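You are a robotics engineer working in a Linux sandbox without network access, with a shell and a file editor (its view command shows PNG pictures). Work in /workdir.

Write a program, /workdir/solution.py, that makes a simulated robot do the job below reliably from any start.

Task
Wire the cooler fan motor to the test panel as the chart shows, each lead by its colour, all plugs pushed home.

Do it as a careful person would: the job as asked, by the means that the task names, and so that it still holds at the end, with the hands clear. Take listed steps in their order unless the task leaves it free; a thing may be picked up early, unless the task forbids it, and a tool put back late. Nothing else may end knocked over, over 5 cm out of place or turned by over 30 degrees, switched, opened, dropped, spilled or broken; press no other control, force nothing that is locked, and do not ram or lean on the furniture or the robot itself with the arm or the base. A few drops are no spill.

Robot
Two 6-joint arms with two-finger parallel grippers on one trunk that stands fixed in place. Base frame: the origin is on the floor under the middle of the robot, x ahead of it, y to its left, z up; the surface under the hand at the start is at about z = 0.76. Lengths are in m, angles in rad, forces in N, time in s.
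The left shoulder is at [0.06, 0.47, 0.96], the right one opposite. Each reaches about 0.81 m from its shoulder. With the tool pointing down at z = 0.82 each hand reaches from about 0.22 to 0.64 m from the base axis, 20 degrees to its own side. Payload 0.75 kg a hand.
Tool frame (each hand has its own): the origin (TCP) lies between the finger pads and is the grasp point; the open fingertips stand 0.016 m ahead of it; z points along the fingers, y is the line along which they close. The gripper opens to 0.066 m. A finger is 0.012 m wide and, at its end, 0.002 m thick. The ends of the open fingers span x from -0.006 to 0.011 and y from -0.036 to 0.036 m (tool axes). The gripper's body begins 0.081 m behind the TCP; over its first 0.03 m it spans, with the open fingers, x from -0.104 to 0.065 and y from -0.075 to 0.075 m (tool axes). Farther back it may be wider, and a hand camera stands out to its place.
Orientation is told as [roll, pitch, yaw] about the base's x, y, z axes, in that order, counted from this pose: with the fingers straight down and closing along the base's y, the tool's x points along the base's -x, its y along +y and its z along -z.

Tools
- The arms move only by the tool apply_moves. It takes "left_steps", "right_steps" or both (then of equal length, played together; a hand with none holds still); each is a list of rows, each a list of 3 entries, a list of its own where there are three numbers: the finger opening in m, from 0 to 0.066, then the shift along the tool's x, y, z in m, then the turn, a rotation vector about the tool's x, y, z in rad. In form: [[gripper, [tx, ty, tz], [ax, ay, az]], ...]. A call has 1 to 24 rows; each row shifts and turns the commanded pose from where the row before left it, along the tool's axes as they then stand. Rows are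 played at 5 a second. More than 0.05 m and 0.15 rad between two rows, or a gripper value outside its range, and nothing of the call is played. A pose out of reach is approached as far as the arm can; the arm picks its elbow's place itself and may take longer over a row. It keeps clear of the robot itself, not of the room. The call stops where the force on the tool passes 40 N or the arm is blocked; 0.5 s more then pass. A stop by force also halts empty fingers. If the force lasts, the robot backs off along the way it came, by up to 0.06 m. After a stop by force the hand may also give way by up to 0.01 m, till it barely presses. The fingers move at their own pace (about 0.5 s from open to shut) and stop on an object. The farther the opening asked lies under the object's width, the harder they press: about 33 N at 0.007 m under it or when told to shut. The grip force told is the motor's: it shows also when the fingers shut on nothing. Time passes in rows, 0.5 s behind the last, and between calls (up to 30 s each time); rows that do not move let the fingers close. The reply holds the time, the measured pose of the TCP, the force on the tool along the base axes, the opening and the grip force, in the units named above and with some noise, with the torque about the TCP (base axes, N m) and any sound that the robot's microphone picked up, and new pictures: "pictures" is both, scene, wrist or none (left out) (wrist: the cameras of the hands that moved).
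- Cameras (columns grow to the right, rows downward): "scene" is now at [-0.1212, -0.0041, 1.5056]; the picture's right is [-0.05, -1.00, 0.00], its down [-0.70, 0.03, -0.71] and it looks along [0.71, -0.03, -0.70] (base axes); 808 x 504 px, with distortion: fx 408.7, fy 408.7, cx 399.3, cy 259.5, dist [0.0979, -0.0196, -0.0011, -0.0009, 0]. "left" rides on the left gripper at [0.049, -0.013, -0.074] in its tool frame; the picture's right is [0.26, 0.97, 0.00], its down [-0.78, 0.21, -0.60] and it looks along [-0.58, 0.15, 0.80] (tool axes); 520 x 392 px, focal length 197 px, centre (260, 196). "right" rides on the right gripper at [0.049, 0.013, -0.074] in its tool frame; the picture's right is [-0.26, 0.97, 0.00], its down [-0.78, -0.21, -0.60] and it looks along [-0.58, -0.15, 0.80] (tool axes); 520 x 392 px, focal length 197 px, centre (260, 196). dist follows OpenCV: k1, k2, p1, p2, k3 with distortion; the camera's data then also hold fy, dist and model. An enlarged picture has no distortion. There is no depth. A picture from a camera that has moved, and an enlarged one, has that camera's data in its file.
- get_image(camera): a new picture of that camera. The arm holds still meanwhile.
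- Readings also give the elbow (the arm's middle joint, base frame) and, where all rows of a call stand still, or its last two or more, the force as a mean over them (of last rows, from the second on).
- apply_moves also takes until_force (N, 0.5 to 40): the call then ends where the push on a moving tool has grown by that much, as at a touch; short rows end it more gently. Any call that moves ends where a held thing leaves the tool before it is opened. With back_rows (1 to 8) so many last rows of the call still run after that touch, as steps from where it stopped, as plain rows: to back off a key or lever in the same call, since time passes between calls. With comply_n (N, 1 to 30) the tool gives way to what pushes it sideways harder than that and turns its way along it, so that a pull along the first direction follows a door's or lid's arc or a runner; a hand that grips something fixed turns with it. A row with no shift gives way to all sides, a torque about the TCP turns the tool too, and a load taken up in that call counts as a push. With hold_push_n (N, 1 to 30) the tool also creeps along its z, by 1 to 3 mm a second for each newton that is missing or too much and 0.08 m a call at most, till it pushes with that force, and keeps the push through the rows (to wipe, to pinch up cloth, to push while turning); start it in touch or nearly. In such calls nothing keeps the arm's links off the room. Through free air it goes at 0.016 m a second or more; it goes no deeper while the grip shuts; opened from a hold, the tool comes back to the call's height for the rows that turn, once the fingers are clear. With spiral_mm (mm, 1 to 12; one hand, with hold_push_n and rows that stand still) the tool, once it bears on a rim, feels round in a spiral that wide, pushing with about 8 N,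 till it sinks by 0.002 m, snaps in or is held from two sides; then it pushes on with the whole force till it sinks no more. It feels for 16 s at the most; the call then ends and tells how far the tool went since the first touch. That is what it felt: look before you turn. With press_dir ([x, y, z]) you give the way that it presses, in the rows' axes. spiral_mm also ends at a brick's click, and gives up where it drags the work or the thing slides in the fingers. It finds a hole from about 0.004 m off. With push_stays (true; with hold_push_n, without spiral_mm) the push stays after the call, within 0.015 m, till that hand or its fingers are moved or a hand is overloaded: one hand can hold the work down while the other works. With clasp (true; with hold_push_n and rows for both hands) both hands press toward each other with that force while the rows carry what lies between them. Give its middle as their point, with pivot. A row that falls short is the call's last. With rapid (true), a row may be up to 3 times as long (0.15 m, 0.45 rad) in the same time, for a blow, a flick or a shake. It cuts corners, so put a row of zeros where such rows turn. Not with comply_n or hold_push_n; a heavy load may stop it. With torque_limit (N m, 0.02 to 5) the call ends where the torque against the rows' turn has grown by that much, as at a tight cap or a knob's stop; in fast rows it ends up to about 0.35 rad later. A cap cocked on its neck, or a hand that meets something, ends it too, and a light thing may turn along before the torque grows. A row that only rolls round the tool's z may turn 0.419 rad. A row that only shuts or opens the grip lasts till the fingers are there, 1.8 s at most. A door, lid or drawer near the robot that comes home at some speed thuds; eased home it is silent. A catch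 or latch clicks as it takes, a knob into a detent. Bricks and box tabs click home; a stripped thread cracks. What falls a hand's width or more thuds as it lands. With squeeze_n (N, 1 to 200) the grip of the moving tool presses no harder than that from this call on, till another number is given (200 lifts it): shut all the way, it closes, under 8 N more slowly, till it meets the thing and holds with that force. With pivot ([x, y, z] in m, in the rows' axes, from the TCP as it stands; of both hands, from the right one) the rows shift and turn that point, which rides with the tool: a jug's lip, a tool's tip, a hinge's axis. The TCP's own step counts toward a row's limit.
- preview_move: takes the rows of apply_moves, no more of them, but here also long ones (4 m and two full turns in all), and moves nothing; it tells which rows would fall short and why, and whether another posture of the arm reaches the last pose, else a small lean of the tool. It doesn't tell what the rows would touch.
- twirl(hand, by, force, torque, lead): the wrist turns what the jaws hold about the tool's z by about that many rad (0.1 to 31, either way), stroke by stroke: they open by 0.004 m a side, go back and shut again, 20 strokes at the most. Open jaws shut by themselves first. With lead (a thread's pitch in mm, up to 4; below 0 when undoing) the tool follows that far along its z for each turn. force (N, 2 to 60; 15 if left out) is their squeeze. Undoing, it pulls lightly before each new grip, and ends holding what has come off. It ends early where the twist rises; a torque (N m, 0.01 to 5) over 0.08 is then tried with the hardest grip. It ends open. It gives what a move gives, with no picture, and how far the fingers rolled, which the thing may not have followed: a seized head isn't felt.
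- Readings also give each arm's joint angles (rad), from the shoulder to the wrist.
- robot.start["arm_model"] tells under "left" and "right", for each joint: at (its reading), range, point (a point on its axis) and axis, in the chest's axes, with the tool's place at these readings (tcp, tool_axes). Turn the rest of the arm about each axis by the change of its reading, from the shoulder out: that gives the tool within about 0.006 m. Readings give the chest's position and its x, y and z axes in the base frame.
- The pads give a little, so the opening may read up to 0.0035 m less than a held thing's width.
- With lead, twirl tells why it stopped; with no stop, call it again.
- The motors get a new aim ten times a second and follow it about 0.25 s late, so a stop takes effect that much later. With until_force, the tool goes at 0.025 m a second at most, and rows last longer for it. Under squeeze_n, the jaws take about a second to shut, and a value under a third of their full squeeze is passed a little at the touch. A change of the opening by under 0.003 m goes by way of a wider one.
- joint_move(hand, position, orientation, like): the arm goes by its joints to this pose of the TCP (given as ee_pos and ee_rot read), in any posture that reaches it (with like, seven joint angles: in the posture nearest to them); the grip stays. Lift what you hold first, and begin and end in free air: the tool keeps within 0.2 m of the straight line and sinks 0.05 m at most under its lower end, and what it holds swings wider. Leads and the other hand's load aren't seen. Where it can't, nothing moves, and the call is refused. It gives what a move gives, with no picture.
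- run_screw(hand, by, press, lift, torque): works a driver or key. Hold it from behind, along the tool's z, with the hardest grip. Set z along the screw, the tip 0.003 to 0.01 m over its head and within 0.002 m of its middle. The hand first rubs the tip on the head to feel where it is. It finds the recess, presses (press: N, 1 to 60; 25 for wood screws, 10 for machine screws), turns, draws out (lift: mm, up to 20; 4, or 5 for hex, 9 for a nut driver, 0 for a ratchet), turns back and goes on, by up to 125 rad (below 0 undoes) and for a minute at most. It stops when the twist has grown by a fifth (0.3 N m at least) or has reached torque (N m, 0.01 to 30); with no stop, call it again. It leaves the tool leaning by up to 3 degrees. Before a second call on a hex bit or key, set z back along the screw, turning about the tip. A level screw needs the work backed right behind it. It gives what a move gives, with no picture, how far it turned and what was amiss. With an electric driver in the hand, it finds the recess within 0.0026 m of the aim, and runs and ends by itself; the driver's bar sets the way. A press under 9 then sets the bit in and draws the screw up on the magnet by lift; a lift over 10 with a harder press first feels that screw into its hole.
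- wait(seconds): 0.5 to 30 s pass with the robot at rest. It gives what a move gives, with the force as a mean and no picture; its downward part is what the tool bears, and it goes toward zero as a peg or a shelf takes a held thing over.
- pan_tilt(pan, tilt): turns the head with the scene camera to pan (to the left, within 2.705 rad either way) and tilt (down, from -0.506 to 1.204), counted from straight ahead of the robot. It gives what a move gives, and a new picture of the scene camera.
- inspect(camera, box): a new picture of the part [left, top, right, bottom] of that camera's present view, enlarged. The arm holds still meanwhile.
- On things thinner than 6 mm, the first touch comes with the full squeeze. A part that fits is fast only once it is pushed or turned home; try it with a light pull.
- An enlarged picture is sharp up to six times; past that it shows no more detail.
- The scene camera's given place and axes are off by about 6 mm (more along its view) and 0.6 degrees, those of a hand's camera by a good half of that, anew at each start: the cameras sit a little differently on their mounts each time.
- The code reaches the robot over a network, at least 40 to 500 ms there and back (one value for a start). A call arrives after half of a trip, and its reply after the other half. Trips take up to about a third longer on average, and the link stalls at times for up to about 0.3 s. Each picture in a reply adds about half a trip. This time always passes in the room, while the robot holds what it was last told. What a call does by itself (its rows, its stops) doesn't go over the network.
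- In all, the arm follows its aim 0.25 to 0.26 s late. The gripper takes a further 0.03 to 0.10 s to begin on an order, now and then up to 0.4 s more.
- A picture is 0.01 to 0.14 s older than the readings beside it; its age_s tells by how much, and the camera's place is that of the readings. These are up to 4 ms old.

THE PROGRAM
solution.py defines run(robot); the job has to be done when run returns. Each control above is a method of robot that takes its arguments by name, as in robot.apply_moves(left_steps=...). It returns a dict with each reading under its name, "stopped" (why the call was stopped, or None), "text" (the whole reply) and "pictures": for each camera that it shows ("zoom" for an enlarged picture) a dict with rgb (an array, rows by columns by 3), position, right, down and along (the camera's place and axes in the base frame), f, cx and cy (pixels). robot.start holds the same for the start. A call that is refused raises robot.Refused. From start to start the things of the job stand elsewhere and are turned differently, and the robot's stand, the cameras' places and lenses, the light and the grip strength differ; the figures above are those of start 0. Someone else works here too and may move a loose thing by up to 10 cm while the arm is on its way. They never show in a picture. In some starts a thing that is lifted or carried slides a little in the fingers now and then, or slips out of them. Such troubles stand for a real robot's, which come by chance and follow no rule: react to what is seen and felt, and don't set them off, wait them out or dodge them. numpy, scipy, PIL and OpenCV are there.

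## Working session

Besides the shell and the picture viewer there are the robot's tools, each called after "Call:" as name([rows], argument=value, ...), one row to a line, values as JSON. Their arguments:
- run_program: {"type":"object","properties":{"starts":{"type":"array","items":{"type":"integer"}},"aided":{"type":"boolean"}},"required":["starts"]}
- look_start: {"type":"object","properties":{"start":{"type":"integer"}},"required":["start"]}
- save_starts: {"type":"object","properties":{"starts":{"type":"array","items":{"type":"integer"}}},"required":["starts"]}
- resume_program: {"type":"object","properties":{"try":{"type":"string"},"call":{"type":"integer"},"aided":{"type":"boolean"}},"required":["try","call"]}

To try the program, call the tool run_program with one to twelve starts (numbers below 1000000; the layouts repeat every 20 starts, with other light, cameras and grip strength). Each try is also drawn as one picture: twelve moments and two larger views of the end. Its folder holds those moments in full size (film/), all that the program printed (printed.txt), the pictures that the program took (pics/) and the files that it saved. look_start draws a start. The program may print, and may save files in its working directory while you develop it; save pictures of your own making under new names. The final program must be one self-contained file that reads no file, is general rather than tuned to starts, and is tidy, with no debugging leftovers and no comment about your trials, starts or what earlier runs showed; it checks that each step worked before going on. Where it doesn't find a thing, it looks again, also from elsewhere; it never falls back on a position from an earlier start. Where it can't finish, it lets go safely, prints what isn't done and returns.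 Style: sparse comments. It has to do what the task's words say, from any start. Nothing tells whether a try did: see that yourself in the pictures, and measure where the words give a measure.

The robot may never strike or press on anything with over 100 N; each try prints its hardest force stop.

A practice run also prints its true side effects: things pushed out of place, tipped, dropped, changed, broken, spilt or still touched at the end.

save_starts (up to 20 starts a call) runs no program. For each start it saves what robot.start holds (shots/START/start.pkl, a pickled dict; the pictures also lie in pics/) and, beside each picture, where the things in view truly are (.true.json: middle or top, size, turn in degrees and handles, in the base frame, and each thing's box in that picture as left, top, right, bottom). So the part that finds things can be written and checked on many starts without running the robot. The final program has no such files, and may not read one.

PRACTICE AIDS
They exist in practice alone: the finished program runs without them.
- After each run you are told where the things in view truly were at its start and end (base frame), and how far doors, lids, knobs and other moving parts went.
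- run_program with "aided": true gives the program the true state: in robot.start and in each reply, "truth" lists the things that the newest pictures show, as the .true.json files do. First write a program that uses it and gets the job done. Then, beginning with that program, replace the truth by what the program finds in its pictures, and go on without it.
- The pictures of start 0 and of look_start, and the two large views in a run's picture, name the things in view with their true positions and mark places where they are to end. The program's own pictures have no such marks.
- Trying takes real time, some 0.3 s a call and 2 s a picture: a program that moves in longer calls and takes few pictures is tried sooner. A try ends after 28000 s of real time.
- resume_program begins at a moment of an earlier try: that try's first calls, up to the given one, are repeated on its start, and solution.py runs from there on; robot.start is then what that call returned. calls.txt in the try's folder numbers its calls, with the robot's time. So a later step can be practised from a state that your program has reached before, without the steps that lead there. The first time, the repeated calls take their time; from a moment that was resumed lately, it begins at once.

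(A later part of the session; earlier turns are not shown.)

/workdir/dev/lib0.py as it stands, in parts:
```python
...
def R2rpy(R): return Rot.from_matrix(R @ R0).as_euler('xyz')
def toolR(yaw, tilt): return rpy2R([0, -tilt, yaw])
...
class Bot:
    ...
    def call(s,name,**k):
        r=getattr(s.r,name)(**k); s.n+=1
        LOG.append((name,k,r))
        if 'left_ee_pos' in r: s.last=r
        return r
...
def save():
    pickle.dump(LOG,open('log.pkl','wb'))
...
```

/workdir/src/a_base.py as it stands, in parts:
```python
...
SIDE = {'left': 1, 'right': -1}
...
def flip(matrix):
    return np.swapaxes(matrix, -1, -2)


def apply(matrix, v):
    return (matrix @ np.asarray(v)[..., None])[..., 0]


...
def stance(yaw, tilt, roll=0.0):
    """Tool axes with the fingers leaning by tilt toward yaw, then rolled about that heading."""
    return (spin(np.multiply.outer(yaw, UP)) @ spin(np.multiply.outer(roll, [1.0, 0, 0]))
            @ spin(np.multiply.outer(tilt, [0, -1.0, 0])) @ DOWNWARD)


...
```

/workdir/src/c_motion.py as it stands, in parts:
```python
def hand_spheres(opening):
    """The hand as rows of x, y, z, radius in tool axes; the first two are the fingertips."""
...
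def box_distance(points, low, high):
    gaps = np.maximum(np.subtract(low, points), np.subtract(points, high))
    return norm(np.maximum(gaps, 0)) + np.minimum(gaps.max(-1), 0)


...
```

```bash
cd /workdir; cat > dev/e6.py <<'E'
def run(robot):
    import re,json
    b=Bot(robot); rng=np.random.default_rng(1); out=[]
    def jm(h,p,R,**k):
        b.call('joint_move',hand=h,position=list(map(float,p)),orientation=R2rpy(R).tolist(),**k); b.cmd[h]=(np.array(p,float),R)
    jm('left',[0.3,0.42,1.08],toolR(0,0)); jm('right',[0.3,-0.42,1.08],toolR(0,0))
    for h,sg in(('left',1),('right',-1)):
        jm(h,[0.28,sg*0.3,0.98],toolR(-sg*0.8,0.3)); keep=b.cmd[h]
        for i in range(130):
            low=rng.random()<0.6
            yaw=-sg*np.radians(rng.uniform(-50,175)) if low else np.radians(rng.uniform(-15,15))
            tilt=np.radians(rng.uniform(8,38)); roll=0 if low else np.radians(rng.uniform(-42,42))
            z=0.777 if low else rng.uniform(0.80,0.83); y=sg*rng.uniform(-0.05,0.36); g=0.026 if low else 0.012
            R=Rot.from_euler('z',yaw).as_matrix()@Rot.from_euler('x',roll).as_matrix()@toolR(0,tilt)
            b.cmd[h]=keep
            rows=b.rows(h,np.array([0.31,y,z]),R,n=1,grip=g)+b.rows(h,np.array([0.172,y,z]),R,n=23)
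            try: r=robot.preview_move(**{h+'_steps':rows})
            except robot.Refused as e: continue
            out.append((h,yaw,tilt,roll,y,z,g,r.get(h+' hand would fall short')))
        b.cmd[h]=keep; jm(h,[0.3,sg*0.42,1.08],toolR(0,0))
    json.dump(out,open('prev.json','w')); pickle.dump(robot.start,open('start.pkl','wb')); print(len(out))
E
cat dev/lib0.py dev/e6.py > solution.py
```

```text
(no output)
```

Call:
run_program(starts=[4], aided=true)

```text
start 4: the program ran to its end; ended at 72 s after 266 calls; force stops 0; side effects: none; picture: runs/008_start4/film.png
truly, at the start (base frame, m): red test lead middle [0.422, -0.425, 0.763]; red banana plug middle [0.396, -0.332, 0.766], turned 1.0 degrees; red banana plug middle [0.44, -0.33, 0.766], turned 1.0 degrees; yellow test lead middle [0.501, 0.351, 0.762]; yellow banana plug middle [0.415, 0.238, 0.766], turned -28.0 degrees; yellow banana plug middle [0.453, 0.217, 0.766], turned -29.0 degrees; blue test lead middle [0.384, 0.242, 0.765]; blue banana plug middle [0.406, 0.123, 0.766], turned 21.0 degrees; blue banana plug middle [0.446, 0.141, 0.766], turned 21.0 degrees; black test lead middle [0.608, -0.461, 0.763]; black banana plug middle [0.559, -0.369, 0.766], turned 21.0 degrees; black banana plug middle [0.6, -0.353, 0.766], turned 21.0 degrees; cooler fan motor middle [0.569, 0.1, 0.843], turned -94.0 degrees; wiring chart middle [0.574, -0.14, 0.926], turned -96.0 degrees; fan test panel middle [0.554, -0.138, 0.797], turned -96.0 degrees
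truly, at the end (base frame, m): red test lead middle [0.422, -0.425, 0.763]; red banana plug middle [0.396, -0.332, 0.766], turned 1.0 degrees; red banana plug middle [0.44, -0.33, 0.766], turned 1.0 degrees; yellow test lead middle [0.501, 0.351, 0.762]; yellow banana plug middle [0.415, 0.238, 0.766], turned -28.0 degrees; yellow banana plug middle [0.453, 0.217, 0.766], turned -29.0 degrees; blue test lead middle [0.384, 0.242, 0.765]; blue banana plug middle [0.406, 0.123, 0.766], turned 21.0 degrees; blue banana plug middle [0.446, 0.141, 0.766], turned 21.0 degrees; black test lead middle [0.608, -0.461, 0.763]; black banana plug middle [0.559, -0.369, 0.766], turned 21.0 degrees; black banana plug middle [0.6, -0.353, 0.766], turned 21.0 degrees; wiring chart middle [0.574, -0.14, 0.926], turned -96.0 degrees
260
```

```bash
cd /workdir; cat > dev/tp2.py <<'E'
import sys,pickle,time,json,re; import numpy as np
exec(''.join(open('src/'+f).read() for f in ('a_base.py','b_vision.py','c_motion.py')))
from scipy.optimize import least_squares
np.set_printoptions(precision=4,suppress=True,linewidth=170)
D=[];free=[]
from collections import Counter
why=Counter()
for h,yaw,tilt,roll,y,z,g,t in json.load(open('runs/008_start4/prev.json')):
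    if t is None: free.append((yaw,tilt,roll,y,z,g,0.172)); continue
    m=re.search(r'\(row (\d+): ([^;]*); short by ([\d.]+) m and ([\d.]+) rad',t)
    if not m: print(t); continue
    why[m[2],int(m[1])==1]+=1
    if 'body' in m[2] and int(m[1])>1: D.append((yaw,tilt,roll,y,z,g,0.31-0.006*(int(m[1])-1)+min(0.006,float(m[3])),SIDE[h]))
print(why,len(D),len(free)); D=np.array(D); np.save('dev/prev.npy',D)
for d in D[np.lexsort((D[:,0]*D[:,7],D[:,4]>0.78))][::3]: print(np.degrees(d[:3]*[d[7],1,d[7]]).round(0),d[3:7])
E
python3 dev/tp2.py
```

```text
Counter({("the arm would meet the robot's body", False): 243, ("the arm can't take that pose from this posture", True): 7, ('joint 2 at its end (1 is at the shoulder)', True): 3, ('joint 6 at its end (1 is at the shoulder)', True): 2, ('joint 4 at its end (1 is at the shoulder)', False): 2, ('joint 6 at its end (1 is at the shoulder)', False): 2, ('joint 4, 6 at its end (1 is at the shoulder)', False): 1}) 243 0
[-175.   17.   -0.] [-0.1421  0.777   0.026   0.194 ]
[-171.   17.   -0.] [-0.0583  0.777   0.026   0.199 ]
[-167.   31.   -0.] [-0.1387  0.777   0.026   0.194 ]
[-165.   37.    0.] [0.2766 0.777  0.026  0.196 ]
[-163.   27.    0.] [0.1898 0.777  0.026  0.196 ]
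[-160.   27.   -0.] [-0.1321  0.777   0.026   0.2   ]
[-156.   13.    0.] [0.2605 0.777  0.026  0.214 ]
[-150.   33.   -0.] [-0.3327  0.777   0.026   0.205 ]
[-148.   18.   -0.] [-0.1399  0.777   0.026   0.218 ]
[-141.   29.   -0.] [-0.0324  0.777   0.026   0.214 ]
[-136.   32.   -0.] [-0.0864  0.777   0.026   0.218 ]
[-135.   17.    0.] [0.2106 0.777  0.026  0.226 ]
[-130.   28.   -0.] [0.0332 0.777  0.026  0.224 ]
[-125.   16.    0.] [0.3242 0.777  0.026  0.232 ]
[-116.   29.   -0.] [-0.2849  0.777   0.026   0.231 ]
[-112.    9.   -0.] [0.0353 0.777  0.026  0.238 ]
[-105.   34.   -0.] [-0.1102  0.777   0.026   0.237 ]
[-102.   14.    0.] [0.0949 0.777  0.026  0.238 ]
[-94.  18.  -0.] [-0.0435  0.777   0.026   0.238 ]
[-90.  23.   0.] [-0.0348  0.777   0.026   0.238 ]
[-87.  16.  -0.] [-0.1783  0.777   0.026   0.241 ]
[-85.  24.  -0.] [-0.1324  0.777   0.026   0.243 ]
[-80.  37.   0.] [0.1378 0.777  0.026  0.262 ]
[-76.  32.  -0.] [-0.2181  0.777   0.026   0.262 ]
[-68.  32.  -0.] [-0.3154  0.777   0.026   0.267 ]
[-66.  31.  -0.] [-0.2729  0.777   0.026   0.267 ]
[-65.  30.  -0.] [-0.261  0.777  0.026  0.266]
[-59.  22.   0.] [0.3074 0.777  0.026  0.25  ]
[-56.  18.  -0.] [-0.3355  0.777   0.026   0.25  ]
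[-49.  21.   0.] [0.2093 0.777  0.026  0.25  ]
[-45.  14.  -0.] [-0.0741  0.777   0.026   0.249 ]
[-38.  15.   0.] [0.2949 0.777  0.026  0.244 ]
[-33.  11.   0.] [0.0333 0.777  0.026  0.238 ]
[-22.  31.  -0.] [-0.0969  0.777   0.026   0.274 ]
[-20.  16.   0.] [0.2559 0.777  0.026  0.256 ]
[-18.  38.   0.] [0.0575 0.777  0.026  0.279 ]
[-15.   9.  -0.] [0.0057 0.777  0.026  0.226 ]
[-12.  13.   0.] [0.3477 0.777  0.026  0.25  ]
[-1. 38. -0.] [-0.3208  0.777   0.026   0.28  ]
[ 2. 13.  0.] [-0.0209  0.777   0.026   0.25  ]
[ 8. 34. -0.] [-0.3128  0.777   0.026   0.274 ]
[11. 14.  0.] [0.1702 0.777  0.026  0.248 ]
[13. 30.  0.] [0.1117 0.777  0.026  0.268 ]
[17.  8. -0.] [-0.2121  0.777   0.026   0.226 ]
[21. 24.  0.] [0.1725 0.777  0.026  0.262 ]
[25. 22.  0.] [-0.0122  0.777   0.026   0.256 ]
[28. 30.  0.] [0.2168 0.777  0.026  0.26  ]
[32. 36.  0.] [0.2051 0.777  0.026  0.268 ]
[33. 36. -0.] [-0.3402  0.777   0.026   0.268 ]
[34. 11.  0.] [0.292 0.777 0.026 0.242]
[38. 27. -0.] [-0.2077  0.777   0.026   0.26  ]
[42. 31.  0.] [0.3396 0.777  0.026  0.266 ]
[44. 28.  0.] [0.3268 0.777  0.026  0.265 ]
[-15.  15.  -9.] [-0.0166  0.8032  0.012   0.214 ]
[-14.  24. -39.] [-0.1735  0.8211  0.012   0.211 ]
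[-14.  33.   4.] [-0.2494  0.8249  0.012   0.22  ]
[-13.  32.  18.] [-0.2664  0.8068  0.012   0.274 ]
[-13.  37.   9.] [-0.2131  0.8226  0.012   0.241 ]
[-12.  12. -40.] [-0.3158  0.808   0.012   0.202 ]
[-11.  12. -30.] [-0.0621  0.813   0.012   0.205 ]
[-10.  36.  28.] [-0.2681  0.8247  0.012   0.25  ]
[-9. 10. 10.] [0.0414 0.8186 0.012  0.208 ]
[-7. 10. 39.] [0.2673 0.8162 0.012  0.224 ]
[-7. 23. 40.] [0.2472 0.8288 0.012  0.232 ]
[-5. 29.  3.] [0.2507 0.8266 0.012  0.207 ]
[-5. 35. 12.] [-0.1014  0.8125  0.012   0.268 ]
[-4. 19.  0.] [0.1524 0.8005 0.012  0.22  ]
[-2. 24.  7.] [0.0241 0.8199 0.012  0.208 ]
[ -1.  36. -24.] [-0.0386  0.8036  0.012   0.278 ]
[ 2.  8. 24.] [-0.015   0.8228  0.012   0.202 ]
[ 3. 34. 20.] [0.0679 0.8181 0.012  0.226 ]
[ 4. 16. 33.] [-0.2809  0.8131  0.012   0.214 ]
[  6.  13. -40.] [0.3454 0.802  0.012  0.236 ]
[ 6. 22. -6.] [-0.0417  0.8109  0.012   0.225 ]
[ 8. 29. 19.] [0.0612 0.8242 0.012  0.217 ]
[ 9. 29. 31.] [-0.2186  0.8202  0.012   0.22  ]
[ 10.  19. -29.] [-0.0496  0.8103  0.012   0.232 ]
[11. 34. -2.] [-0.0471  0.8082  0.012   0.259 ]
[12. 27. 40.] [0.2905 0.822  0.012  0.214 ]
[13. 18. 21.] [0.0181 0.802  0.012  0.208 ]
[14. 13. -1.] [0.1233 0.8268 0.012  0.202 ]
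```

```bash
cd /workdir; cat > dev/tp3.py <<'E'
import numpy as np
exec(''.join(open('src/'+f).read() for f in ('a_base.py','b_vision.py','c_motion.py')))
from scipy.optimize import least_squares
np.set_printoptions(precision=4,suppress=True,linewidth=170)
D=np.load('dev/prev.npy'); R=stance(D[:,0],D[:,1],D[:,2]); P=D[:,[6,3,4]]
def sph(x):
    out=[]
    for d in D:
        half=d[5]/2; s=hand_spheres(d[5]); s[19,1]=-0.013*d[7]; out.append(s)
    return np.array(out)
S=sph(0); C=P[:,None]+S[...,:3]@flip(R)
groups=[[0,1],[2,3],[4,5],[6,9],[7,8],[10,13],[11,12],[14,15,16,17,18],[19],[20,21,22]]
def f(x,full=False):
    add=np.zeros(S.shape[1])
    for g,v in zip(groups,x[2:]): add[g]=v
    d=box_distance(C,[-1,-1,0],[x[0],1,x[1]])-S[...,3]-add
    return (d.min(1),d.argmin(1)) if full else np.r_[d.min(1),0.05*(x[2:]-x[2:].mean())]
r=least_squares(f,[0.16,0.82]+[0.02]*len(groups),x_scale=1e-3); d,i=f(r.x,True); print(r.x,d.std(),np.percentile(d,[0,2,10,90,98,100]),np.bincount(i))
def g(x,full=False):
    t=x[2:].reshape(-1,4); c=[];rr=[]
    for k,(a,b,z,rad) in enumerate(t):
        for s in ((1,-1) if k!=len(t)-1 else (1,)):
            y=s*(b+(D[:,5]/2 if k<2 else 0*D[:,5])) if k!=len(t)-1 else b*D[:,7]
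            c.append(P+apply(R,np.stack([a+0*y,y,z+0*y],-1))); rr.append(rad)
    d=box_distance(np.stack(c,1),[-1,-1,0],[x[0],1,x[1]])-np.array(rr)
    return (d.min(1),d.argmin(1)) if full else np.r_[d.min(1),0.03*(x-x0)]
x0=np.r_[0.16,0.82, 0.002,0.002,0.005,0.028, 0.002,0.015,-0.04,0.04, 0.012,0.06,-0.097,0.04,-0.02,0.06,-0.097,0.04, 0.054,-0.013,-0.082,0.035]
r=least_squares(g,x0,x_scale=1e-3); d,i=g(r.x,True); print(r.x[:2],r.x[2:].reshape(-1,4),d.std(),np.percentile(d,[0,2,10,90,98,100]),np.bincount(i))
E
python3 dev/tp3.py
```

```text
[0.1531 0.8152 0.0283 0.0354 0.0385 0.0328 0.0328 0.0309 0.0328 0.0328 0.0252 0.0328] 0.0034216014335701397 [-0.0101 -0.008  -0.0043  0.004   0.0058  0.0079] [ 0  2  8  7 67 66  0  0  0  0 15  0  0 18  0  0  0  0  0 60]
[0.1839 0.8426] [[-0.0021  0.0226 -0.0194  0.0105]
 [-0.0027  0.0246 -0.0506  0.0222]
 [ 0.0053  0.064  -0.0776  0.0058]
 [-0.0113  0.0702 -0.1145  0.0229]
 [ 0.0419 -0.0089 -0.0855  0.0114]] 0.002216877390869423 [-0.006  -0.0045 -0.0028  0.0027  0.0049  0.0076] [ 9 10 52 49 30 25  3  4 61]
```

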